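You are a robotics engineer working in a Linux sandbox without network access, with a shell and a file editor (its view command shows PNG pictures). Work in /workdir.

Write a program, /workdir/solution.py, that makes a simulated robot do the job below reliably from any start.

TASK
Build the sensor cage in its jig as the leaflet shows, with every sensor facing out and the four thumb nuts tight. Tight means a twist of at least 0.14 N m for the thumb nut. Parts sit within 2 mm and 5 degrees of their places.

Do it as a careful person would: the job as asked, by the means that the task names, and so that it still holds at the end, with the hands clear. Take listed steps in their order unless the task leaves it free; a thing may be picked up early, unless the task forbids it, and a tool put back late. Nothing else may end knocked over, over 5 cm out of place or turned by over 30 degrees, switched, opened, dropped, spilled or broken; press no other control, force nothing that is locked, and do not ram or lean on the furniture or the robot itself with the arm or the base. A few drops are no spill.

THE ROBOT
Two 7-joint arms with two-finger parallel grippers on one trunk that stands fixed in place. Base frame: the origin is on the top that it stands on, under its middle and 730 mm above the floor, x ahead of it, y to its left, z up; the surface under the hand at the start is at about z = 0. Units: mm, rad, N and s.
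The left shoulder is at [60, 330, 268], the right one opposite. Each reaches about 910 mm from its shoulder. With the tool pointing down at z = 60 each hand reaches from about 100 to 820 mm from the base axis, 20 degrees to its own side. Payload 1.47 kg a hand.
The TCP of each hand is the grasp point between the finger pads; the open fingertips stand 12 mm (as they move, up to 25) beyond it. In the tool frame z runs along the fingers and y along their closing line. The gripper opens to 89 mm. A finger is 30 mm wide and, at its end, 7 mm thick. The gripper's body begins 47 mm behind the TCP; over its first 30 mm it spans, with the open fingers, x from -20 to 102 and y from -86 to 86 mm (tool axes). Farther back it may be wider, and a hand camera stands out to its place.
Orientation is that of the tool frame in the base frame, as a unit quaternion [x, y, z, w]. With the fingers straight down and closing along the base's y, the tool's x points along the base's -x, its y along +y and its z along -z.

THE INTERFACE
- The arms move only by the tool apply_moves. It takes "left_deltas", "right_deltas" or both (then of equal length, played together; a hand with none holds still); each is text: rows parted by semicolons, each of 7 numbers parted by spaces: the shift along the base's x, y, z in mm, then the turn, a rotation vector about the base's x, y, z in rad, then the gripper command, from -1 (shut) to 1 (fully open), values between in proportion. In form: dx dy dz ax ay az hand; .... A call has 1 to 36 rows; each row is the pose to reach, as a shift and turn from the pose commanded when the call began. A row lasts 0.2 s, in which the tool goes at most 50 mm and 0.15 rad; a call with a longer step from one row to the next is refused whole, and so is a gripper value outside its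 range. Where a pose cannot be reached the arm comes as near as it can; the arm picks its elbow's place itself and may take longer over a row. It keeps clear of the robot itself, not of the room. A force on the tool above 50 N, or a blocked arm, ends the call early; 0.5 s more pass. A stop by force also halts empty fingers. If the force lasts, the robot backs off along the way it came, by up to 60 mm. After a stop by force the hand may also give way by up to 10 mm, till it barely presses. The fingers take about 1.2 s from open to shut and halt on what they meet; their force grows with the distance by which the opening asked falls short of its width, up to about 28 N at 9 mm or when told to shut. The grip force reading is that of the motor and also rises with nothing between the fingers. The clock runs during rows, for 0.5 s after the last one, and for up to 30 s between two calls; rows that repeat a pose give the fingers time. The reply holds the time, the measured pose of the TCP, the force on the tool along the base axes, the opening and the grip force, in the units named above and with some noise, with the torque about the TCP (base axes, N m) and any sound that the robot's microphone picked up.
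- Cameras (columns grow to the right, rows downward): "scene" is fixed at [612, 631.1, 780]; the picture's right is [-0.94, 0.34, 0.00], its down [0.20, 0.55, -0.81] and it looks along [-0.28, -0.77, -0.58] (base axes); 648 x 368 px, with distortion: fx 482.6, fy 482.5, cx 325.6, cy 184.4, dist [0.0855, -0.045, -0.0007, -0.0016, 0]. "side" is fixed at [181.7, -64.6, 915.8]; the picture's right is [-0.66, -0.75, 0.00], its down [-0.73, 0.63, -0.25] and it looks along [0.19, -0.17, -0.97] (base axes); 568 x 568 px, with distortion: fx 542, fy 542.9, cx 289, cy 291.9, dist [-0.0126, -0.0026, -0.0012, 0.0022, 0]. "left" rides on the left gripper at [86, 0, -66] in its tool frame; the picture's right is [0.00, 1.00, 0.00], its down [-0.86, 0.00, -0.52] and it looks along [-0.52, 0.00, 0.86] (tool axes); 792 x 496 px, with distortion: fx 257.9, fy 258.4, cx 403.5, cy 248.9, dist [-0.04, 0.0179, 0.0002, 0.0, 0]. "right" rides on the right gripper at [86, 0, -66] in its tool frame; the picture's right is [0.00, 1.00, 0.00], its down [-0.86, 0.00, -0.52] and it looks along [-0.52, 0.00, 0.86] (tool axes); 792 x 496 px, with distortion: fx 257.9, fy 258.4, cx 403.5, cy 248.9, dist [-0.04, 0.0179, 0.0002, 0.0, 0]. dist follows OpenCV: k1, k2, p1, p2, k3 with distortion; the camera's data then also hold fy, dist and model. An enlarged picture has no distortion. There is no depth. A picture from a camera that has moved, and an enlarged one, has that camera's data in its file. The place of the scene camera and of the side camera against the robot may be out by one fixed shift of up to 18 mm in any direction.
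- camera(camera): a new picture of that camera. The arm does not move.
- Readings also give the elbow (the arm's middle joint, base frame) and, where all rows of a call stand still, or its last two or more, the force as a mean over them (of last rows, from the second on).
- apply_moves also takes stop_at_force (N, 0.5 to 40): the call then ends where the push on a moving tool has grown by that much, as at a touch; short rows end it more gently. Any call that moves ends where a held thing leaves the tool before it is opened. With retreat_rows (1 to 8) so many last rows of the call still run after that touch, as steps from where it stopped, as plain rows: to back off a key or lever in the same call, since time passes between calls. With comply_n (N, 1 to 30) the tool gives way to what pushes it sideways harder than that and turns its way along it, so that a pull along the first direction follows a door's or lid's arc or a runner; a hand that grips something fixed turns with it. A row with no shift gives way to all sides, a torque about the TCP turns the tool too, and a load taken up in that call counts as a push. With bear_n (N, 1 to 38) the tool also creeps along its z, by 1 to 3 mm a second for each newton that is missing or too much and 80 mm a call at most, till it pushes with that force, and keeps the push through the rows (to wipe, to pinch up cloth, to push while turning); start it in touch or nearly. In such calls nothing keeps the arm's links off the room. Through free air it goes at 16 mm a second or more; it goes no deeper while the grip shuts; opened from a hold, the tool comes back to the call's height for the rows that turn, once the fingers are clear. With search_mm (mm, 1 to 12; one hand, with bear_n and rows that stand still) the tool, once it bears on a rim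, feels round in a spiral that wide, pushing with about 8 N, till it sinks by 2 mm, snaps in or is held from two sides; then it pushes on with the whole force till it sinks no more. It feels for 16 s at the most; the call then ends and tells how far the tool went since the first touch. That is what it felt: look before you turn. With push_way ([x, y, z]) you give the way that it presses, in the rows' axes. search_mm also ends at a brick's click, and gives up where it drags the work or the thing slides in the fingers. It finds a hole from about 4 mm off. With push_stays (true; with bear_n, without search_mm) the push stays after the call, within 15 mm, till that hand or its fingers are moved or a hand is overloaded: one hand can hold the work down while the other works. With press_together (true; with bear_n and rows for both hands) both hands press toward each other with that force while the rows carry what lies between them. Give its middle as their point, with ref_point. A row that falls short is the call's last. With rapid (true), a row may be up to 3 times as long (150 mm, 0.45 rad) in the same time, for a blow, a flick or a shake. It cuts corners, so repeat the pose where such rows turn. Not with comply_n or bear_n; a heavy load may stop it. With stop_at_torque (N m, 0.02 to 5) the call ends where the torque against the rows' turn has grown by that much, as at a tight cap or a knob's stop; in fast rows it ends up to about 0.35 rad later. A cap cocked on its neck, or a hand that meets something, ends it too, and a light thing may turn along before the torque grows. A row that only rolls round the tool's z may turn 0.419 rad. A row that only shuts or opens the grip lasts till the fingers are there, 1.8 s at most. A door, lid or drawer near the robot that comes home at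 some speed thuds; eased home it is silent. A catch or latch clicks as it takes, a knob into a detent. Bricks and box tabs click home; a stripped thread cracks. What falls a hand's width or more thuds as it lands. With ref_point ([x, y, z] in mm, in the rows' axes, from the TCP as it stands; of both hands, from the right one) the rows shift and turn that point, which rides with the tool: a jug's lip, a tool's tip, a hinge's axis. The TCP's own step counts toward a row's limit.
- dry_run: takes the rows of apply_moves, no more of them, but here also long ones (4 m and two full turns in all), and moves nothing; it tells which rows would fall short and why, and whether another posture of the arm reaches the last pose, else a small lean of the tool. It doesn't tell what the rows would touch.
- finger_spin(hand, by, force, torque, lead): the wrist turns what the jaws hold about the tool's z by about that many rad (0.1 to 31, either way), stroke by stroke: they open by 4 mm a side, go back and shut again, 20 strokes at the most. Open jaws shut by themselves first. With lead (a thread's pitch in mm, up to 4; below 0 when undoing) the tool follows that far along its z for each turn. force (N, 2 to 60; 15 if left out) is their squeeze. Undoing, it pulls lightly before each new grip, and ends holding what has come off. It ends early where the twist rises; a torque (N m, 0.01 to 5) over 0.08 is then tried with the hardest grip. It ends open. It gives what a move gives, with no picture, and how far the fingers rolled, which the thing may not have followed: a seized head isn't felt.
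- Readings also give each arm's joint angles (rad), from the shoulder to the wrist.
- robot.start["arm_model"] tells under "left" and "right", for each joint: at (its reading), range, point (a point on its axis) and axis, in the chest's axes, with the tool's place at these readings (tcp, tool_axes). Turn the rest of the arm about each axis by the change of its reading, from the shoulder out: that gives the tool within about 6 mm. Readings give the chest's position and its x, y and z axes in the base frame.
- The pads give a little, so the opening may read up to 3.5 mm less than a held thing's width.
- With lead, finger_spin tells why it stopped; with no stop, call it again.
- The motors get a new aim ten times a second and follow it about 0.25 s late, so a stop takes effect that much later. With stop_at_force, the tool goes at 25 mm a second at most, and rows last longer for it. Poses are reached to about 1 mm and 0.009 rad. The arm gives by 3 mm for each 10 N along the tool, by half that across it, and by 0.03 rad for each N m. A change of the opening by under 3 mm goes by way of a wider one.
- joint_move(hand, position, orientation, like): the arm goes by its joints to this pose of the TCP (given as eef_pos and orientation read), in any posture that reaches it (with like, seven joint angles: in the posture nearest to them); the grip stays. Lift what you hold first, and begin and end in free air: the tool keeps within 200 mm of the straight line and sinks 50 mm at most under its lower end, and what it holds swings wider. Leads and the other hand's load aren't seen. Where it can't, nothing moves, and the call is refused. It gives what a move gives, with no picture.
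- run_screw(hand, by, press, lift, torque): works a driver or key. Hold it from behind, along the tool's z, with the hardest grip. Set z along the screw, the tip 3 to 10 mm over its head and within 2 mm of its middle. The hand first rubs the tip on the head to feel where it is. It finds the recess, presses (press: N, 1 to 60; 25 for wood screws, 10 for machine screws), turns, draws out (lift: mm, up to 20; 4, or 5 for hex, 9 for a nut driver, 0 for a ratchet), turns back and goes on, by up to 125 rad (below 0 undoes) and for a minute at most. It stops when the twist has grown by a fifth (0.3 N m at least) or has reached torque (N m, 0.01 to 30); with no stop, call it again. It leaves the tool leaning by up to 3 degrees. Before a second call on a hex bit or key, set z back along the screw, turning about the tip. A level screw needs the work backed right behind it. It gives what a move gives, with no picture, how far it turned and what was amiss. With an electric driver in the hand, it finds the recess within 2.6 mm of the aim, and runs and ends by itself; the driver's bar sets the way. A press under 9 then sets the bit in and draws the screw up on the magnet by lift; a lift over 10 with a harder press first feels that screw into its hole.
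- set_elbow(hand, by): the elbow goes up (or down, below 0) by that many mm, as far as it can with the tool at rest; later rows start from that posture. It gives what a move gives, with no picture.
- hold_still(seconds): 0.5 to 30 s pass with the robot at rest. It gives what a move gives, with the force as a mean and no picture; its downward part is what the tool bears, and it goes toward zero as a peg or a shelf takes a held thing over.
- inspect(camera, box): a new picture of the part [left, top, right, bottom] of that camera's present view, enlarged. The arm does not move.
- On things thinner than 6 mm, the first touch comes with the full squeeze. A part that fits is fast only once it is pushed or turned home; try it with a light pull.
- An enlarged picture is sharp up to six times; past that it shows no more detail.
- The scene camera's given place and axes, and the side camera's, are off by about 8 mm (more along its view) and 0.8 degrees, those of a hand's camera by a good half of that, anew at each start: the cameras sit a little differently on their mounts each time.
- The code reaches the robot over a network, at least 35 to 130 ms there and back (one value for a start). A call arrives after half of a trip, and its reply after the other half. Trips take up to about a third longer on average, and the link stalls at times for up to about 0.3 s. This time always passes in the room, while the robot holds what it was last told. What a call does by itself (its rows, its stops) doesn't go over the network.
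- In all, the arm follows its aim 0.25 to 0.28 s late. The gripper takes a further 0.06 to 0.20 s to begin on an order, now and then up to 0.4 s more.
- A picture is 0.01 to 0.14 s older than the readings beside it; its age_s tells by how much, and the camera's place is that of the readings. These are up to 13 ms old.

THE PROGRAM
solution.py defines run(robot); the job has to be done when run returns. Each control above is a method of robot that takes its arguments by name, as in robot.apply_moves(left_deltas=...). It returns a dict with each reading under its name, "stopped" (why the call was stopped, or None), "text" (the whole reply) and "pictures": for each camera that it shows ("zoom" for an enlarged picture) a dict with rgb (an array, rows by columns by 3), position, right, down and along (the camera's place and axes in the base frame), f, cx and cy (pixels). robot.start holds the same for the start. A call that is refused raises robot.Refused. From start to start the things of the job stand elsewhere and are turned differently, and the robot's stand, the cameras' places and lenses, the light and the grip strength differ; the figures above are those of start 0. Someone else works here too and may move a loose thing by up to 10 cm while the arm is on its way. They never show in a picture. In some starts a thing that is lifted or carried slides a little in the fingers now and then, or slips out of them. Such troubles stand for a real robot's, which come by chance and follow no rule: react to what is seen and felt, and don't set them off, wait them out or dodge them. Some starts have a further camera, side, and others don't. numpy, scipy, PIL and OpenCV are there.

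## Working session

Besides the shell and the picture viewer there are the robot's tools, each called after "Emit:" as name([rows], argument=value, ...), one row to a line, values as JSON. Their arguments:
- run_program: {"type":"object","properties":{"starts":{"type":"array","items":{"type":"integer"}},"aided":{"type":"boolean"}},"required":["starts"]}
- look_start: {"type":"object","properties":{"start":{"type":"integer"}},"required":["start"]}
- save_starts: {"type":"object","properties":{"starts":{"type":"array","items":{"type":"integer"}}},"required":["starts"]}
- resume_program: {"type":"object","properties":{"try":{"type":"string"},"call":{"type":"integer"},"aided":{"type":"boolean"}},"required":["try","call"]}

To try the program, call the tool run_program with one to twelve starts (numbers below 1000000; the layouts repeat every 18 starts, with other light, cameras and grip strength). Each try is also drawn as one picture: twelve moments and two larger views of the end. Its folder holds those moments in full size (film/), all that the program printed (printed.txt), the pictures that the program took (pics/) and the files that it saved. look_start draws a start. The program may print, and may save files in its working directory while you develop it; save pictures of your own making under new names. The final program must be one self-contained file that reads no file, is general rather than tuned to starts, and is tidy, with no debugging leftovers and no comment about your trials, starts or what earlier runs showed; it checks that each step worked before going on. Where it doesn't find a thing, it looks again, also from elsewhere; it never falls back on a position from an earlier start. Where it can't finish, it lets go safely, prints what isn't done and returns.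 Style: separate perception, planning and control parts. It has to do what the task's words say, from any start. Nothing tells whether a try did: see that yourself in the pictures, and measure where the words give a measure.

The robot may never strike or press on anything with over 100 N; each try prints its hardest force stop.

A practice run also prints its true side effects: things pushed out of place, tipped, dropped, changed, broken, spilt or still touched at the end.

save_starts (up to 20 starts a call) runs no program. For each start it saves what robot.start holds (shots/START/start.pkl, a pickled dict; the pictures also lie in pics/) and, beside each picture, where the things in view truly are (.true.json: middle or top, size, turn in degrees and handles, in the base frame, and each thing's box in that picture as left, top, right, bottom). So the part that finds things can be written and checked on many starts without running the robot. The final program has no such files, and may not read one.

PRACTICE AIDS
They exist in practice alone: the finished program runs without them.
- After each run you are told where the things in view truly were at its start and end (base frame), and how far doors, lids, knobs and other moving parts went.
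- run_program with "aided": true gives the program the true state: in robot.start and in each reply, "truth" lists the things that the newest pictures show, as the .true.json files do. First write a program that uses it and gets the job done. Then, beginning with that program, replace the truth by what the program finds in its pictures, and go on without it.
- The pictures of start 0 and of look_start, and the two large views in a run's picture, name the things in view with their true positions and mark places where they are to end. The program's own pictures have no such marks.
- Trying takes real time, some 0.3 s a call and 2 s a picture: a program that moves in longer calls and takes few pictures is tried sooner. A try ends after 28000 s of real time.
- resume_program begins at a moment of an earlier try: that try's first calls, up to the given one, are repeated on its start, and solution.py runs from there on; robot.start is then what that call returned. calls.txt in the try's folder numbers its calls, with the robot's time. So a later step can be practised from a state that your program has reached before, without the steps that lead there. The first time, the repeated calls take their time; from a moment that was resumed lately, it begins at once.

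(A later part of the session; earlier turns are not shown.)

```bash
cd /workdir && wc -l dev/src/*.py dev/*.py && cat dev/build.sh && cat dev/src/a_geometry.py dev/src/b_parts.py
```

```text
   216 dev/src/a_geometry.py
   111 dev/src/b_parts.py
   242 dev/src/c_perception.py
   233 dev/src/d_search.py
   289 dev/src/e_kinds.py
    73 dev/src/f_kinematics.py
   304 dev/src/g_planner.py
   100 dev/src/h_control.py
   381 dev/src/i_task.py
    57 dev/base.py
    36 dev/base2.py
    11 dev/data.py
   123 dev/dbg.py
    26 dev/drops.py
     2 dev/ed.py
    34 dev/fake.py
    14 dev/fake13.py
    30 dev/fitjig.py
    27 dev/hunt.py
    22 dev/jm.py
    22 dev/jm2.py
    23 dev/lib.py
    13 dev/m.py
    19 dev/mont.py
     6 dev/nospin.py
    21 dev/t.py
     5 dev/t1.py
    21 dev/t10.py
    10 dev/t11.py
    21 dev/t12.py
    11 dev/t13.py
     4 dev/t2.py
    11 dev/t3.py
    13 dev/t4.py
    20 dev/t5.py
    18 dev/t6.py
    13 dev/t7.py
    17 dev/t8.py
    24 dev/t9.py
    19 dev/truth.py
   197 dev/vis.py
    28 dev/x1.py
    19 dev/x2.py
     1 dev/x3.py
    16 dev/x4.py
    30 dev/x5.py
  2933 total
#!/bin/bash
# usage: build.sh [extra files]
cd /workdir/dev; cat src/[a-z]_*.py "$@" > /workdir/solution.py; python -m py_compile /workdir/solution.py
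"""Builds the sensor cage in its jig: posts, sensor panels, slip ring panel, thumb nuts.

Lengths are in mm, angles in rad, forces in N; poses are 4 x 4 matrices in the base frame.
"""
import contextlib
import functools
import itertools
import math
from typing import NamedTuple

import cv2
import numpy as np
from scipy import ndimage
from scipy.optimize import least_squares
from scipy.spatial.transform import Rotation

QUARTER = math.pi / 2
X, Y, Z = np.eye(3)


class Trouble(Exception):
    """A step did not work out."""


# ======================================================================================
# Geometry
# ======================================================================================

def pose(position=(0, 0, 0), rotvec=(0, 0, 0)):
    T = np.eye(4)
    T[:3, :3] = cv2.Rodrigues(np.array(rotvec, float))[0]
    T[:3, 3] = position
    return T


def upright(x, y, z=0.0, yaw=0.0):
    return pose((x, y, z), (0, 0, yaw))


def turn_about(point, rotvec):
    T = pose(rotvec=rotvec)
    T[:3, 3] = point - T[:3, :3] @ point
    return T


def inverse(T):
    Q = np.eye(4)
    Q[:3, :3] = T[:3, :3].T
    Q[:3, 3] = -T[:3, :3].T @ T[:3, 3]
    return Q


def apply(T, points):
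    return np.asarray(points, float) @ T[:3, :3].T + T[:3, 3]


def raised(T, height):
    return pose((0, 0, height)) @ T


def rotvec_of(R):
    return Rotation.from_matrix(R[:3, :3]).as_rotvec()


def aligning(a, b):
    """The least turn that takes the direction a to the direction b, as a rotation vector."""
    axis = np.cross(a, b)
    return unit(axis) * math.atan2(np.linalg.norm(axis), np.dot(a, b))


def yaw_of(T):
    return math.atan2(T[1, 0], T[0, 0])


def tilt_of(T):
    return math.acos(min(1.0, abs(T[2, 2])))


def wrap(angle, period=2 * math.pi):
    return (angle + period / 2) % period - period / 2


def unit(v):
    return v / (np.linalg.norm(v, axis=-1, keepdims=True) + 1e-12)


def first(items):
    return items[0]


def gap(A, B):
    """Distance between two poses as seen from above."""
    return float(np.linalg.norm(A[:2, 3] - B[:2, 3]))


# How a solid looks. OPEN is the background, FACE a flat end that catches the light in its own way,
# HIDES a thing that only covers others.
OPEN, DARK, LIGHT, FACE, HIDES = range(5)


class Solid:
    """A convex body spanned by two rings of corners."""

    def __init__(self, lower, upper, tone=LIGHT):
        lower, upper = np.asarray(lower, float), np.asarray(upper, float)
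        self.lower, self.upper, self.tone = lower, upper, tone
        lower_next, upper_next = np.roll(lower, -1, 0), np.roll(upper, -1, 0)
        pairs = ((lower, lower_next), (upper, upper_next), (lower, upper))
        self.edges = np.concatenate([np.stack(pair, 1) for pair in pairs])
        self.centre = (lower.mean(0) + upper.mean(0)) / 2
        self.radius = np.linalg.norm(np.vstack([lower, upper]) - self.centre, axis=1).max()
        normals = unit(np.vstack([np.cross(upper_next - lower, lower_next - upper),
                                  np.cross(lower, lower_next).sum(0),
                                  np.cross(upper, upper_next).sum(0)]))
        on_faces = np.vstack([lower, lower[:1], upper[:1]])
        self.normals = normals * np.sign(((on_faces - self.centre) * normals).sum(1))[:, None]
        self.offsets = (self.normals * on_faces).sum(1)

    def moved(self, T, tone=None):
        return Solid(apply(T, self.lower), apply(T, self.upper), tone or self.tone)

    def distance(self, points):
        return (points @ self.normals.T - self.offsets).max(-1)

    def hit(self, eye, rays):
        """How far each ray from the eye goes before it meets this body."""
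        depth = np.full(len(rays), np.inf)
        towards = self.centre - eye
        near = np.flatnonzero(towards @ towards - (rays @ towards) ** 2 <= self.radius ** 2)
        slope = rays[near] @ self.normals.T
        slope[np.abs(slope) < 1e-9] = 1e-9
        t = (self.offsets - self.normals @ eye) / slope
        enter = np.where(slope < 0, t, -np.inf).max(1)
        leave = np.where(slope > 0, t, np.inf).min(1)
        depth[near] = np.where((enter < leave) & (enter > 0), enter, np.inf)
        return depth


def prism(corners, z0, z1, tone=LIGHT):
    return Solid([(x, y, z0) for x, y in corners], [(x, y, z1) for x, y in corners], tone)


def box(x0, x1, y0, y1, z0, z1, tone=LIGHT):
    return prism([(x0, y0), (x1, y0), (x1, y1), (x0, y1)], z0, z1, tone)


def circle(radius, x=0.0, y=0.0, sides=24):
    angles = np.arange(sides) * 2 * math.pi / sides
    return np.c_[x + radius * np.cos(angles), y + radius * np.sin(angles)]


def cone(x, y, z0, z1, r0, r1, tone=LIGHT, sides=24):
    return Solid(np.c_[circle(r0, x, y, sides), np.full(sides, z0)],
                 np.c_[circle(r1, x, y, sides), np.full(sides, z1)], tone)


def disc(z, radius, tone):
    return cone(0, 0, z - 0.02, z + 0.02, radius, radius, tone)


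def band(inner, outer, z0, z1, tone=LIGHT):
    """The ring between two polygons with equally many corners, in convex pieces."""
    return [prism([inner[k - 1], outer[k - 1], outer[k], inner[k]], z0, z1, tone)
            for k in range(len(inner))]


def placed(solids, T, tone=None):
    return [solid.moved(T, tone) for solid in solids]


def fourfold(solids):
    return [solid for k in range(4) for solid in placed(solids, upright(0, 0, 0, k * QUARTER))]


class Shape:
    """Solids, with points spread along their edges."""

    def __init__(self, solids, spacing):
        self.solids = solids
        edges = np.concatenate([solid.edges for solid in solids if solid.tone != HIDES])
        spans = edges[:, 1] - edges[:, 0]
        counts = np.maximum(1, np.round(np.linalg.norm(spans, axis=1) / spacing)).astype(int)
        edge = np.repeat(np.arange(len(edges)), counts)
        share = np.concatenate([(np.arange(n) + 0.5) / n for n in counts])
        self.points = edges[edge, 0] + spans[edge] * share[:, None]
        self.tangents = unit(spans[edge])
        self.middle = (self.points.min(0) + self.points.max(0)) / 2

    def outline(self, at, eye, others=()):
        """The edge points where the eye sees the tone change, with the shape at the pose `at`.

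        Gives their numbers, the way across each edge in the shape's frame, and the sign with
        which the brightness changes that way (0 where that is not known).
        """
        own_eye = apply(inverse(at), eye)
        tones = np.array([solid.tone for solid in (*self.solids, *others)] + [OPEN])

        def look(points):
            """The tone seen towards each point, and how far behind the point it lies."""
            rays = unit(points - own_eye)
            depths = np.array([solid.hit(own_eye, rays) for solid in self.solids]
                              + [solid.hit(eye, rays @ at[:3, :3].T) for solid in others]
                              + [np.full(len(rays), 1e6)])
            tone, behind = tones[depths.argmin(0)], depths.min(0) - np.linalg.norm(points - own_eye, axis=1)
            return np.where((tone == HIDES) & (behind > 3), OPEN, tone), behind

        across = unit(np.cross(self.tangents, self.points - own_eye))
        before, behind_before = look(self.points - 0.01 * across)
        after, behind_after = look(self.points + 0.01 * across)
        in_front = np.minimum(behind_before, behind_after) > -0.3
        seen = np.flatnonzero(in_front & (before != after) & (before != HIDES) & (after != HIDES))
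        points, step = self.points[seen], 0.5 * across[seen]
        seen = seen[(look(points - step)[0] == before[seen]) & (look(points + step)[0] == after[seen])]
        return seen, across[seen], (before[seen] == DARK) * 1 - (after[seen] == DARK) * 1


# ======================================================================================
# The parts and the hand. A part's origin is in the middle of its underside.
# ======================================================================================

BOLT_AT = 44.0          # from the middle of the jig, along both of its axes
SOCKET_FLOOR = 10.5     # heights above the bench
SOCKET_TOP = 15.5
BOLT_TOP = 95.7
BOARD_TOP = 8.0
RACK_FLOOR = 6.0
RAIL_HEIGHT = 14.0      # above the floor of the rack
RACK_SLOTS = (-54, -18, 18, 54)     # across the rack, from its middle
POST_WIDTH, POST_HEIGHT = 15.0, 76.0
PANEL_WIDTH, PANEL_HEIGHT, PANEL_THICKNESS = 78.6, 70.0, 2.0
LID_WIDTH, LID_THICKNESS = 106.0, 2.0      # the lid is the slip ring panel
HUB_WIDTH, HUB_TOP, LID_HEIGHT = 22.0, 30.0, 34.5
NUT_WIDTH, NUT_HEIGHT = 19.3, 12.0
THREAD_PITCH = 0.8


def jig_solids():
    z = SOCKET_FLOOR
    section = [(7.9, z), (10.85, z), (10.85, z + 4.15), (9.9, z + 4.9), (7.9, z + 4.0)]
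    wall = Solid([(u, -u, h) for u, h in section], [(u, u, h) for u, h in section], DARK)
    bolt = [cone(0, 0, z, BOLT_TOP - 1, 2.45, 2.45, sides=16),
            cone(0, 0, BOLT_TOP - 1, BOLT_TOP, 2.45, 1.45, sides=16)]
    return fourfold(placed(fourfold([wall]) + bolt, upright(BOLT_AT, BOLT_AT)))


def post_solids():
    """Four legs about a core; the slots between them and the bore look darker."""
    def leg(half, z):
        return [(x, y, z) for x, y in ((1.35, 1.35), (half, 1.35), (half, half - 0.4), (half - 0.4, half), (1.35, half))]

    half, top = POST_WIDTH / 2, POST_HEIGHT
    quarter = [Solid(leg(half - 0.4, 0), leg(half, 0.4)), Solid(leg(half, 0.4), leg(half, top - 0.4)),
               Solid(leg(half, top - 0.4), leg(half - 0.4, top)),
               box(half - 0.2, half + 0.02, -1.35, 1.35, 3, top - 3, DARK)]
    return fourfold(quarter) + [box(-4.05, 4.05, -4.05, 4.05, 0, top), disc(0, 2.75, DARK), disc(top, 2.75, DARK)]


def panel_solids():
    """The plate spans x and z. Room is left for the sensor on either face."""
    w, h, t = PANEL_WIDTH / 2, PANEL_HEIGHT / 2, PANEL_THICKNESS / 2
    flat = []
    for u, v in itertools.product((-1, 1), repeat=2):
        for corners in ([(0, h - 7.5), (w, h - 7.5), (w, h - 2.3), (w - 2.3, h), (0, h)],
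                        [(w - 8, 0), (w, 0), (w, h - 7), (w - 8, h - 7)],
                        [(14.7, 8.5), (w - 6, h - 8.6), (w - 9.6, h - 5), (11.5, 12)],
                        [(0, 0), (14.7, 0), (14.7, 8.5), (11.5, 12), (0, 12)]):
            flat.append(prism(np.array(corners) * (u, v), -t, t))
    flat.append(box(-12.6, 12.6, -8.8, 8.8, -t - 5, t + 5, HIDES))
    return placed(flat, pose((0, 0, h), (QUARTER, 0, 0)))


def lid_solids():
    w, t = LID_WIDTH / 2, LID_THICKNESS
    hole = circle(3.1, BOLT_AT, BOLT_AT, 16)
    ways = hole - BOLT_AT
    pad = BOLT_AT + (w - BOLT_AT) * ways / np.abs(ways).max(1, keepdims=True)
    spoke = prism([(11, 13), (13, 11), (36, 34), (34, 36)], 0, t)
    quarter = [box(41, w, -35.1, 35.1, 0, t), spoke, *band(hole, pad, 0, t)]
    return fourfold(quarter) + [cone(0, 0, t, 4.5, 22, 22, DARK, 36),
                                cone(0, 0, 4.5, HUB_TOP, HUB_WIDTH / 2, HUB_WIDTH / 2, DARK),
                                cone(0, 0, HUB_TOP, LID_HEIGHT, 3.9, 3.9, LIGHT, 16)]


def nut_solids():
    """A knurled head on a collar."""
    head, collar, top = NUT_WIDTH / 2, 5.5, NUT_HEIGHT
    return [cone(0, 0, 0, 3, collar, collar), cone(0, 0, 3, top, head, head),
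            disc(0, collar, FACE), disc(3, head, FACE), disc(top, head, FACE),
            disc(-0.05, 2.9, DARK), disc(top + 0.05, 2.9, DARK)]


JIG = Shape(jig_solids(), 2.0)
JIG_STAND_IN = [box(-66, 66, -66, 66, 0, 9), *fourfold([cone(BOLT_AT, BOLT_AT, 9, BOLT_TOP, 2.5, 2.5, sides=6)])]
POST = Shape(post_solids(), 1.2)
PANEL = Shape(panel_solids(), 2.0)
LID = Shape(lid_solids(), 2.5)
NUT = Shape(nut_solids(), 1.2)

FINGER_REACH = 25.0     # from the TCP to the fingertips at narrow openings
PAD_WIDTH = 31.0
CAMERA_ON_TOOL = np.array([[0, -0.8562, -0.5166, 86.3],
                           [1, 0, 0, 0],
                           [0, -0.5166, 0.8562, -66.6],
                           [0, 0, 0, 1]])


def finger_reach(opening):
    return math.sqrt(55 ** 2 - (opening / 2 - 9) ** 2) - 30


def finger_solids(opening, tone=HIDES):
    """Pads, finger backs and knuckles in the tool frame."""
    half, tip = opening / 2, finger_reach(opening)
    finger = [box(-PAD_WIDTH / 2, PAD_WIDTH / 2, half, half + 7.5, tip - 48, tip, tone),
              box(-9, 9, half, half + 12, tip - 50, tip - 8, tone),
              Solid([(x, y, tip - 40) for x, y in ((-16, half), (16, half), (16, half + 19), (-16, half + 19))],
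                    [(x, y, -75) for x, y in ((-16, 0), (16, 0), (16, 66), (-16, 66))], tone)]
    return finger + placed(finger, upright(0, 0, 0, math.pi))


def palm_solids():
    """Gripper body, hand camera and flange in the tool frame."""
    return [box(-22, 22, -52, 52, -80, -47), cone(0, 0, -160, -77, 54, 54, sides=8),
            box(60, 102, -22, 22, -110, -47), box(-64, -30, -25, 25, -126, -86),
            cone(0, 0, -290, -160, 46, 46, sides=8)]
```

```bash
cd /workdir && cat dev/src/c_perception.py dev/src/d_search.py
```

```text
# ======================================================================================
# Perception: pictures, and fitting shapes to the edges in them
# ======================================================================================

class View:
    """A picture from the hand camera. `mount` corrects the camera pose that came with it."""

    def __init__(self, picture, opening, mount):
        self.rgb = np.ascontiguousarray(picture['rgb'])
        self.size = np.array(self.rgb.shape[1::-1])
        self.focal = np.array([picture['f'], picture.get('fy', picture['f'])])
        self.centre = np.array([picture['cx'], picture['cy']])
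        self.distortion = picture.get('dist')
        u, _, vt = np.linalg.svd(np.column_stack([picture[k] for k in ('right', 'down', 'along')]))
        self.given = pose(picture['position'])
        self.given[:3, :3] = u @ vt
        self.tool = self.given @ inverse(CAMERA_ON_TOOL)
        self.fingers = placed(finger_solids(opening), self.tool)
        self.mount = mount
        self.tones = cv2.GaussianBlur(np.sqrt(self.rgb.astype(np.float32) + 8), (0, 0), 0.7)

    @property
    def camera(self):
        return self.given @ self.mount

    def pixels(self, points):
        """Where points given in the camera's frame appear."""
        xy = points[..., :2] / np.maximum(points[..., 2:], 1e-3)
        if self.distortion is not None:
            k1, k2, p1, p2, k3 = self.distortion
            x, y = xy[..., 0], xy[..., 1]
            r2 = np.minimum(x * x + y * y, 5.0)
            gain = 1 + r2 * (k1 + r2 * (k2 + r2 * k3))
            xy = np.stack([x * gain + 2 * p1 * x * y + p2 * (r2 + 2 * x * x),
                           y * gain + p1 * (r2 + 2 * y * y) + 2 * p2 * x * y], -1)
        return xy * self.focal.astype(xy.dtype) + self.centre.astype(xy.dtype)

    def project(self, points):
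        return self.pixels(apply(inverse(self.camera), points))

    def open_to_view(self):
        """Mask of the pixels that the hand itself does not cover."""
        mask = np.ones(self.rgb.shape[:2], np.uint8)
        for solid in self.fingers + placed(palm_solids()[:1], self.tool):
            corners = self.project(solid.edges[:, 0])
            cv2.fillConvexPoly(mask, cv2.convexHull(np.clip(corners, -9e3, 9e3).astype(np.int32)), 0)
        return cv2.erode(mask, np.ones((15, 15), np.uint8))


class Eye:
    """The camera on a hand."""

    def __init__(self, robot, hand):
        self.robot, self.hand, self.mount = robot, hand, np.eye(4)
        self.lens = View(robot.start['pictures'][hand.name], hand.opening, self.mount)

    def wide(self):
        picture = self.robot.camera(camera=self.hand.name)['pictures'][self.hand.name]
        return View(picture, self.hand.opening, self.mount)

    def close(self, points):
        """An enlarged picture that takes in these points."""
        pixels = self.lens.pixels(apply(inverse(self.hand.pose @ CAMERA_ON_TOOL @ self.mount), points))
        size = self.lens.size
        low, high = np.clip(pixels.min(0), 0, size), np.clip(pixels.max(0), 0, size)
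        half = size * np.clip(((high - low) / size).max(), 1 / 5, 1) / 2
        middle = np.clip((low + high) / 2, half, size - half)
        frame = [int(v) for v in (*(middle - half), *(middle + half))]
        picture = self.robot.inspect(camera=self.hand.name, box=frame)['pictures']['zoom']
        return View(picture, self.hand.opening, self.mount)


def sample(image, pixels, border=cv2.BORDER_REPLICATE):
    pixels = pixels.astype(np.float32)
    return cv2.remap(image, pixels[..., 0], pixels[..., 1], cv2.INTER_LINEAR, borderMode=border)


class EdgeMatch:
    """For each outline point of a shape, the best edge in a view within `reach` mm."""

    def __init__(self, view, shape, at, camera, reach, scenery):
        seen, across, sign = shape.outline(at, camera[:3, 3], [*view.fingers, *scenery])
        in_camera = inverse(camera) @ at
        points = apply(in_camera, shape.points[seen])
        pixels = view.pixels(points)
        inside = (points[:, 2] > 10) & (pixels > 4).all(1) & (pixels < view.size - 5).all(1)
        seen, across, sign, pixels = seen[inside], across[inside], sign[inside], pixels[inside]
        self.view, self.points = view, shape.points[seen]

        def shift(way):
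            return (view.pixels(apply(in_camera, self.points + 0.1 * way)) - pixels) * 10

        along = unit(shift(shape.tangents[seen]))
        normals = np.c_[-along[:, 1], along[:, 0]]
        per_mm = (shift(across) * normals).sum(1)
        self.normals, self.per_mm = normals * np.sign(per_mm)[:, None], np.abs(per_mm) + 1e-6
        self.found, self.weights = pixels, np.zeros(len(seen))
        if len(seen):
            self._scan(along, sign, np.maximum(reach * self.per_mm, 2.0)[:, None])

    def _scan(self, along, sign, span):
        count = int(min(span.max(), 90)) + 2
        steps = np.arange(-count, count + 1)
        lines = self.found[:, None] + steps[:, None] * self.normals[:, None]
        profile = sum(sample(self.view.tones, lines + k * along[:, None]) for k in (-2, 0, 2)) / 3
        slope = (profile[:, 2:] - profile[:, :-2]) / 2
        slope = np.where(sign[:, None] != 0, sign[:, None] * slope.mean(2), np.sqrt((slope ** 2).mean(2)))
        steps, middle = steps[2:-2], slope[:, 1:-1]
        peaks = (middle >= slope[:, :-2]) & (middle > slope[:, 2:]) & (np.abs(steps) <= span)
        merit = np.where(peaks, middle, 0) * np.exp(-0.7 * (steps / span) ** 2)
        row, best = np.arange(len(merit)), merit.argmax(1)
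        a, b, c = (slope[row, best + k] for k in range(3))
        offsets = steps[best] + np.clip(0.5 * (a - c) / np.minimum(a - 2 * b + c, -1e-6), -0.5, 0.5)
        self.found = self.found + offsets[:, None] * self.normals
        self.weights = np.where(merit[row, best] > 0, np.clip((b - 0.06) / 0.25, 0, 1), 0)

    def misfit(self, at, camera):
        """Distances in mm between the outline and the edges found."""
        pixels = self.view.pixels(apply(inverse(camera) @ at, self.points))
        return ((pixels - self.found) * self.normals).sum(1) / self.per_mm


def adjust(views, shape, poses, spread, reaches, scenery=()):
    """Finds the values for which the shape lies on its edges.

    poses(values, view) gives the poses of the shape and of the camera. The values start at
    zero, and `spread` tells how far each is expected to be off. Gives them, and the share
    of the outline that lies on an edge in the end.
    """
    spread = np.asarray(spread, float)
    values, free = np.zeros(len(spread)), np.flatnonzero(spread)
    support = 0.0
    for reach in reaches:
        matches = [EdgeMatch(view, shape, *poses(values, view), reach, scenery) for view in views]

        def misfit(trial):
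            return np.concatenate([match.misfit(*poses(trial, match.view)) for match in matches])

        strength = np.concatenate([match.weights for match in matches])
        if len(strength) < 12:
            return values, 0.0
        errors = misfit(values)
        jacobian = np.column_stack([misfit(values + 1e-3 * np.diag(spread)[k]) - errors for k in free]) * 1e3
        scale, step = max(reach / 3, 0.1), np.zeros(len(free))
        for _ in range(8):
            weights = strength / (1 + ((errors + jacobian @ step) / scale) ** 2) ** 2 / (0.3 + 2 * scale) ** 2
            step = -np.linalg.solve(jacobian.T @ (jacobian * weights[:, None]) + np.eye(len(free)),
                                    jacobian.T @ (weights * errors) + values[free] / spread[free])
        values[free] += step * spread[free]
        tolerance = np.maximum(0.3, 0.8 / np.concatenate([match.per_mm for match in matches]))
        support = float(np.mean((strength > 0.1) & (np.abs(errors + jacobian @ step) < tolerance)))
    return values, support


def fit(views, shape, guess, spread, reaches, scenery=(), frame=None):
    """(support, pose) of a part near `guess`; the support is the share of its outline that bears it out.

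    `spread` is for shifts along and turns about the axes of `frame`, or else the part's own.
    """
    frame = guess @ pose(shape.middle) if frame is None else frame

    def moved(values):
        return frame @ pose(values[:3], values[3:]) @ inverse(frame) @ guess

    values, support = adjust(views, shape, lambda values, view: (moved(values), view.camera),
                             spread, reaches, scenery)
    return support, moved(values)


def scan(views, shape, guess, slack, scenery=(), frame=None):
    """(score, pose) of the outline that meets the most contrast, within `slack` of the guess.

    Poses are tried at random, at first all over and then ever closer round the best ones.
    """
    frame = guess @ pose(shape.middle) if frame is None else frame
    in_frame = inverse(frame) @ guess
    points = apply(in_frame, shape.points)
    lever = np.r_[np.ones(3), np.sqrt((np.cross(np.eye(3)[:, None], points) ** 2).sum(2).mean(1))]
    outlines = []
    for view in views:
        seen, across, sign = shape.outline(guess, view.camera[:3, 3], [*view.fingers, *scenery])
        pixels = view.project(apply(frame, points[seen]))
        inside = np.flatnonzero(((pixels > 0) & (pixels < view.size)).all(1))
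        chosen = inside[::len(inside) * len(views) // 300 + 1]
        if len(chosen):
            ways = np.stack([across[chosen], shape.tangents[seen[chosen]]]) @ in_frame[:3, :3].T
            outlines.append((view, inverse(view.camera) @ frame, points[seen[chosen]], ways, sign[chosen]))

    def evidence(trials, step):
        total, count = np.zeros(len(trials)), 20
        turned = Rotation.from_rotvec(trials[:, 3:]).as_matrix()
        for view, in_camera, outline, ways, sign in outlines:
            probes = (outline + np.multiply.outer((-step, step), ways)).reshape(-1, 3).astype(np.float32)
            local = probes @ (in_camera[:3, :3] @ turned).astype(np.float32).transpose(0, 2, 1)
            local += apply(in_camera, trials[:, None, :3])
            before, after = np.split(sample(view.tones, view.pixels(local)), 2, axis=1)
            over, along = np.split(after - before, 2, axis=1)
            third = np.full(3, 1 / 3, np.float32)
            over = np.where(sign != 0, sign * (over @ third), np.abs(over) @ third)
            total += (np.clip(over, -1, 1) - np.clip(np.abs(along) @ third, 0, 1)).sum(1)
            count += len(outline)
        return total / count

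    random, slack = np.random.default_rng(0), np.asarray(slack, float)
    trials = random.uniform(-1, 1, (int(min(3000, 60 + 2 * np.prod(1 + slack * lever / 1.6))), 6)) * slack
    for step, keep in ((1.6, 40), (1.4, 30), (1.2, 20), (1.0, 12), (0.8, 8), (0.7, 6)):
        best = trials[np.argsort(-evidence(trials, step))[:keep]]
        near = np.repeat(best, 8, 0) + random.normal(size=(8 * len(best), 6)) * np.minimum(slack / 2, (step - 0.4) / lever)
        trials = np.vstack([best, near])
    scores = evidence(trials, step)
    values = trials[scores.argmax()]
    return float(scores.max()), frame @ pose(values[:3], values[3:]) @ in_frame


def calibrate(views, jig, mount, reaches, sightings=()):
    """Refines the pose of the jig and the camera's mount together.

    Sightings, the jig as each view alone shows it, first bring both roughly into line.
    """
    spread = np.array([6, 6, 0.03] + [5] * 3 + [0.01] * 3)

    def split(values):
        return jig @ upright(values[0], values[1], 0, values[2]), mount @ pose(values[3:6], values[6:])

    def poses(values, view):
        new_jig, new_mount = split(values)
        return new_jig, view.given @ new_mount

    def disagreement(values):
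        sockets = np.c_[rectangle(BOLT_AT, BOLT_AT), np.full(4, SOCKET_FLOOR + 2.5)]
        errors = [values / spread]
        for view, sighting in zip(views, sightings):
            at, camera = poses(values, view)
            errors += list(view.pixels(apply(inverse(camera) @ at, sockets)) - view.project(apply(sighting, sockets)))
        return np.concatenate(errors)

    if sightings:
        jig, mount = split(least_squares(disagreement, np.zeros(9), x_scale=spread, loss='soft_l1').x)
    values, support = adjust(views, JIG, poses, spread, reaches)
    return *split(values), support


# ======================================================================================
# Perception: searching the bench
# ======================================================================================

class TopView:
    """Views redrawn on level planes over a piece of the bench; rows run along y."""

    def __init__(self, views, low, high, cell):
        self.views, self.low, self.cell = views, np.array(low, float), cell
        self.x, self.y = np.meshgrid(np.arange(low[0], high[0], cell), np.arange(low[1], high[1], cell))
        self.masks = [view.open_to_view().astype(np.float32) for view in views]

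    def layers(self, height, feature):
        """Per view: feature(picture redrawn at that height), and how much it counts there."""
        points = np.dstack([self.x, self.y, np.full(self.x.shape, height)])
        for view, mask in zip(self.views, self.masks):
            local = apply(inverse(view.camera), points)
            pixels = view.pixels(local)
            steepness = (view.camera[2, 3] - height) / np.linalg.norm(local, axis=2)
            weight = sample(mask, pixels, cv2.BORDER_CONSTANT) * (local[..., 2] > 20) * steepness ** 2
            weight = cv2.erode(weight.astype(np.float32), np.ones((5, 5), np.uint8))
            yield feature(sample(view.rgb, pixels).astype(np.float32)), weight

    def mean(self, height, feature):
        total, count = 0.0, 0.05
        for values, weight in self.layers(height, feature):
            total, count = total + values * weight, count + weight
        return total / count

    def stencil(self, polygons, yaw, radius):
        """A kernel that averages over polygons (even-odd rule) turned by yaw."""
        half, fine = math.ceil(radius / self.cell), 4
        image = np.zeros(((2 * half + 1) * fine,) * 2, np.uint8)
        turn = upright(0, 0, 0, yaw)[:2, :2]
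        cv2.fillPoly(image, [np.round(((np.asarray(p) @ turn.T / self.cell + half + 0.5) * fine - 0.5) * 16)
                             .astype(np.int32) for p in polygons], 1, shift=4)
        kernel = cv2.resize(image.astype(np.float32), (2 * half + 1,) * 2, interpolation=cv2.INTER_AREA)
        return kernel / kernel.sum()

    def average(self, image, polygons, yaw=0.0):
        radius = max(np.linalg.norm(polygon, axis=1).max() for polygon in polygons)
        return cv2.filter2D(image, -1, self.stencil(polygons, yaw, radius))

    def value_at(self, image, point):
        return sample(image, (point[None, None, :2] - self.low) / self.cell, cv2.BORDER_CONSTANT).item()

    def shifted(self, image, offset):
        """The image as found `offset` mm away from each cell."""
        move = np.c_[np.eye(2), -np.asarray(offset[:2]) / self.cell]
        return cv2.warpAffine(image, move, image.shape[::-1])

    def along_edges(self, field, segments, yaw):
        """How well a field of edge directions follows line segments turned by yaw, -1 to 1."""
        segments = np.asarray(segments, float) @ upright(0, 0, 0, yaw)[:2, :2].T / self.cell
        half = math.ceil(np.abs(segments).max()) + 3
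        kernel, total = np.zeros((2 * half + 1,) * 2, np.complex64), 0
        for start, end in segments:
            way = complex(*(end - start))
            count = math.ceil(abs(way) * 3)
            cells = np.round(np.linspace(start, end, count) + half).astype(int)
            np.add.at(kernel, (cells[:, 1], cells[:, 0]), -(way / abs(way)) ** 2)
            total += count
        parts = [cv2.filter2D(np.ascontiguousarray(part(field)), -1, np.ascontiguousarray(part(kernel)))
                 for part in (np.real, np.imag)]
        return sum(parts) / total

    def peaks(self, score_at, yaws, count, apart):
        """The best (score, x, y, yaw) of score_at(yaw), at least `apart` mm from each other."""
        best, best_yaw = np.full(self.x.shape, -np.inf), np.zeros(self.x.shape)
        for yaw in yaws:
            score = score_at(yaw)
            best_yaw[score > best] = yaw
            best = np.maximum(best, score)
        found = []
        for _ in range(count):
            at = np.unravel_index(best.argmax(), best.shape)
            found.append((float(best[at]), self.x[at], self.y[at], best_yaw[at]))
            best[np.hypot(self.x - self.x[at], self.y - self.y[at]) < apart] = -np.inf
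        return found


def rectangle(half_x, half_y):
    return np.array([(-half_x, -half_y), (half_x, -half_y), (half_x, half_y), (-half_x, half_y)])


def sides_of(polygon):
    return [(polygon[k - 1], polygon[k]) for k in range(len(polygon))]


def brightness(rgb):
    return np.log(rgb.mean(2) + 10)


def yellowness(rgb):
    r, g, b = rgb.transpose(2, 0, 1)
    return np.clip((np.minimum(r, 1.3 * g) - b - 2 * np.maximum(0, g - r)) / (np.maximum(r, g) + 15), 0, 0.5) * 2


def hue(rgb):
    logs = np.log(cv2.blur(rgb, (3, 3)) + 8)
    return logs - logs.mean(2, keepdims=True)


def edge_field(rgb):
    """Edge directions as complex numbers of doubled angle, their strength levelled off."""
    image = cv2.GaussianBlur(np.log(rgb + 15), (0, 0), 0.6)
    slope = cv2.Sobel(image, -1, 1, 0, scale=1 / 8) + 1j * cv2.Sobel(image, -1, 0, 1, scale=1 / 8)
    field = (slope ** 2).mean(2)
    return (field / (np.abs(field) + 0.03 ** 2)).astype(np.complex64)


def turns(period, step):
    return np.arange(0, period - 1e-6, math.radians(step))


def free_spots(top, jig, shoulder):
    """(cost, point) of a few places on the bare bench that are roomy and easy to work at."""
    layers = list(top.layers(0, hue))
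    round_jig = np.abs(np.hypot(top.x - jig[0, 3], top.y - jig[1, 3]) - 160) < 50
    colour = np.median(np.vstack([hues[round_jig & (weight > 0.2)] for hues, weight in layers]), 0)
    bare = [(np.linalg.norm(hues - colour, axis=2) < 0.45 * np.linalg.norm(colour)) & (weight > 0.05)
            for hues, weight in layers]
    room = ndimage.distance_transform_edt(np.sum(bare, 0) > 1) * top.cell
    reach, out = (np.hypot(top.x - x, top.y - y) for x, y in (shoulder[:2], jig[:2, 3]))
    score = np.minimum(room, 60) - np.clip(250 - reach, 0, None) / 2 - np.abs(out - 150) / 6
    return [((60 - value) / 20, (x, y, 0)) for value, x, y, _ in top.peaks(lambda yaw: score, [0], 3, 60)]


def search_jig(top):
    """Four dark square frames on a light ground."""
    image = top.mean(SOCKET_FLOOR + 2.5, lambda rgb: brightness(rgb) - cv2.blur(brightness(rgb), (31, 31)))

    def score_at(yaw):
        frame = top.average(image, [rectangle(11, 11), rectangle(7.5, 7.5)], yaw)
        inside = top.average(image, [rectangle(6, 6)], yaw)
        around = top.average(image, [rectangle(17, 17), rectangle(13, 13)], yaw)
        socket = np.minimum(inside + 0.1, around) - frame
        corners = apply(upright(0, 0, 0, yaw), np.c_[rectangle(BOLT_AT, BOLT_AT), np.zeros(4)])
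        return np.min([top.shifted(socket, corner) for corner in corners], 0)

    return top.peaks(score_at, turns(QUARTER, 3), 2, 30)


def sight_jig(views, around, radius):
    """(view, pose of the jig) for the views that agree on where it is, the clearest first."""
    found = [(*peak, view) for view in views
             for peak in search_jig(TopView([view], around[:2] - radius, around[:2] + radius, 1.5)) if peak[0] > 0.1]
    groups = [[peak for peak in found if math.hypot(peak[1] - x, peak[2] - y) < 25] for _, x, y, _, _ in found]
    group = max(groups, key=lambda group: sum(peak[0] for peak in group), default=[])
    return [(view, upright(x, y, 0, wrap(yaw, QUARTER))) for _, x, y, yaw, view in sorted(group, key=lambda peak: -peak[0])]


def search_posts(top, count):
    """Slim things that each view shows darker than what lies to both sides, at every height."""
    cells = np.dstack([top.x - top.low[0], top.y - top.low[1]]) / top.cell
    scores = []
    for height in np.linspace(BOARD_TOP + 8, BOARD_TOP + POST_HEIGHT - 6, 4):
        total, weights = 0.0, 0.05
        for view, (image, weight) in zip(top.views, top.layers(height, lambda rgb: cv2.blur(brightness(rgb), (3, 3)))):
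            across = unit(np.dstack([view.camera[1, 3] - top.y, top.x - view.camera[0, 3]])) / top.cell
            a, b, c, d = (sample(image, cells + k * across) for k in (-14, -5, 5, 14))
            ridge = np.clip((np.minimum(a, d) - np.maximum(b, c)) / 0.6, 0, 1)
            dark = np.clip((cv2.blur(image, (41, 41)) - np.maximum(b, c)) / 0.6, 0, 1)
            total, weights = total + weight * (0.7 * ridge + 0.3 * dark), weights + weight
        scores.append(total / weights)
    score = (np.min(scores, 0) + np.mean(scores, 0)) / 2
    return top.peaks(lambda yaw: score, [0], count, 30)


def search_lying_posts(top, height, count):
    """Bars along their x axis that have straight sides and are darker than what lies round them."""
    image, field = top.mean(height, brightness), top.mean(height, edge_field)
    long, wide = POST_HEIGHT / 2, POST_WIDTH / 2

    def score_at(yaw):
        inside = np.max([top.average(image, [rectangle(long / 2, wide - 2) + (x, 0)], yaw) for x in (-long / 2, long / 2)], 0)
        sides = [top.average(image, [rectangle(long, 2) + (0, y)], yaw) for y in (-wide - 4, wide + 4)]
        ends = [top.average(image, [rectangle(3, wide) + (x, 0)], yaw) for x in (-long - 7, long + 7)]
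        contrast = np.clip(np.array([np.min(sides, 0), np.mean(sides, 0), np.mean(ends, 0)]) - inside, -0.3, 0.4).mean(0)
        return np.clip(contrast * 2.5, 0, 1) * top.along_edges(field, sides_of(rectangle(long, wide)), yaw)

    return top.peaks(score_at, turns(math.pi, 5), count, 12)


def search_flat_panels(top, height, count):
    """A frame with a cross in it."""
    field = top.mean(height, edge_field)
    outer, inner = rectangle(PANEL_WIDTH / 2, PANEL_HEIGHT / 2), rectangle(31.3, 27.5)
    sides = sides_of(outer) + sides_of(inner)
    cross = [np.array(side) * mirror for mirror in itertools.product((-1, 1), repeat=2)
             for side in ([(14.7, 8.5), (31.3, 24.6)], [(11.5, 12), (27, 27.5)])]

    def score_at(yaw):
        scores = [top.along_edges(field, lines, yaw) for lines in (sides[::2], sides[1::2], cross)]
        return (np.min(scores, 0) + np.mean(scores, 0)) / 2

    return top.peaks(score_at, turns(math.pi, 4), count, 15)


def search_lid(top, count):
    """A square frame around a dark disc."""
    field = top.mean(LID_THICKNESS, edge_field)
    image = top.mean(4, lambda rgb: brightness(rgb) - cv2.blur(brightness(rgb), (61, 61)))
    hub = top.average(image, [circle(36), circle(27)]) - top.average(image, [circle(20), circle(8)])
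    lines = sides_of(rectangle(LID_WIDTH / 2, LID_WIDTH / 2)) + sides_of(rectangle(41, 41)) + sides_of(circle(22))
    return top.peaks(lambda yaw: top.along_edges(field, lines, yaw) * np.clip(hub * 2, 0, 1),
                     turns(QUARTER, 2), count, 40)


def search_rack(top, count):
    """A plate, and over it the upper edges of panels that run along its x axis."""
    low, high = top.mean(RACK_FLOOR - 2, edge_field), top.mean(RACK_FLOOR + PANEL_HEIGHT, edge_field)
    plate = sides_of(rectangle(52, 70))
    tops = [((-38, y), (38, y)) for y in RACK_SLOTS]
    return top.peaks(lambda yaw: (top.along_edges(low, plate, yaw) + top.along_edges(high, tops, yaw)) / 2,
                     turns(math.pi, 2), count, 40)


def yellow_spots(top, height):
    yellow = top.mean(height, yellowness)
    return np.clip(top.average(yellow, [circle(9), circle(3)]) - top.average(yellow, [circle(20), circle(14)]), 0, 1)


def search_nuts(top, count):
    """Round yellow things, on the bench or on a board."""
    scores = []
    for foot in (0, BOARD_TOP):
        rim = top.along_edges(top.mean(foot + NUT_HEIGHT, edge_field), sides_of(circle(NUT_WIDTH / 2)), 0)
        scores.append(np.sqrt(yellow_spots(top, foot + NUT_HEIGHT * 0.7)) * rim)
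    score = np.max(scores, 0)
    return top.peaks(lambda yaw: score, [0], count, 15)
```

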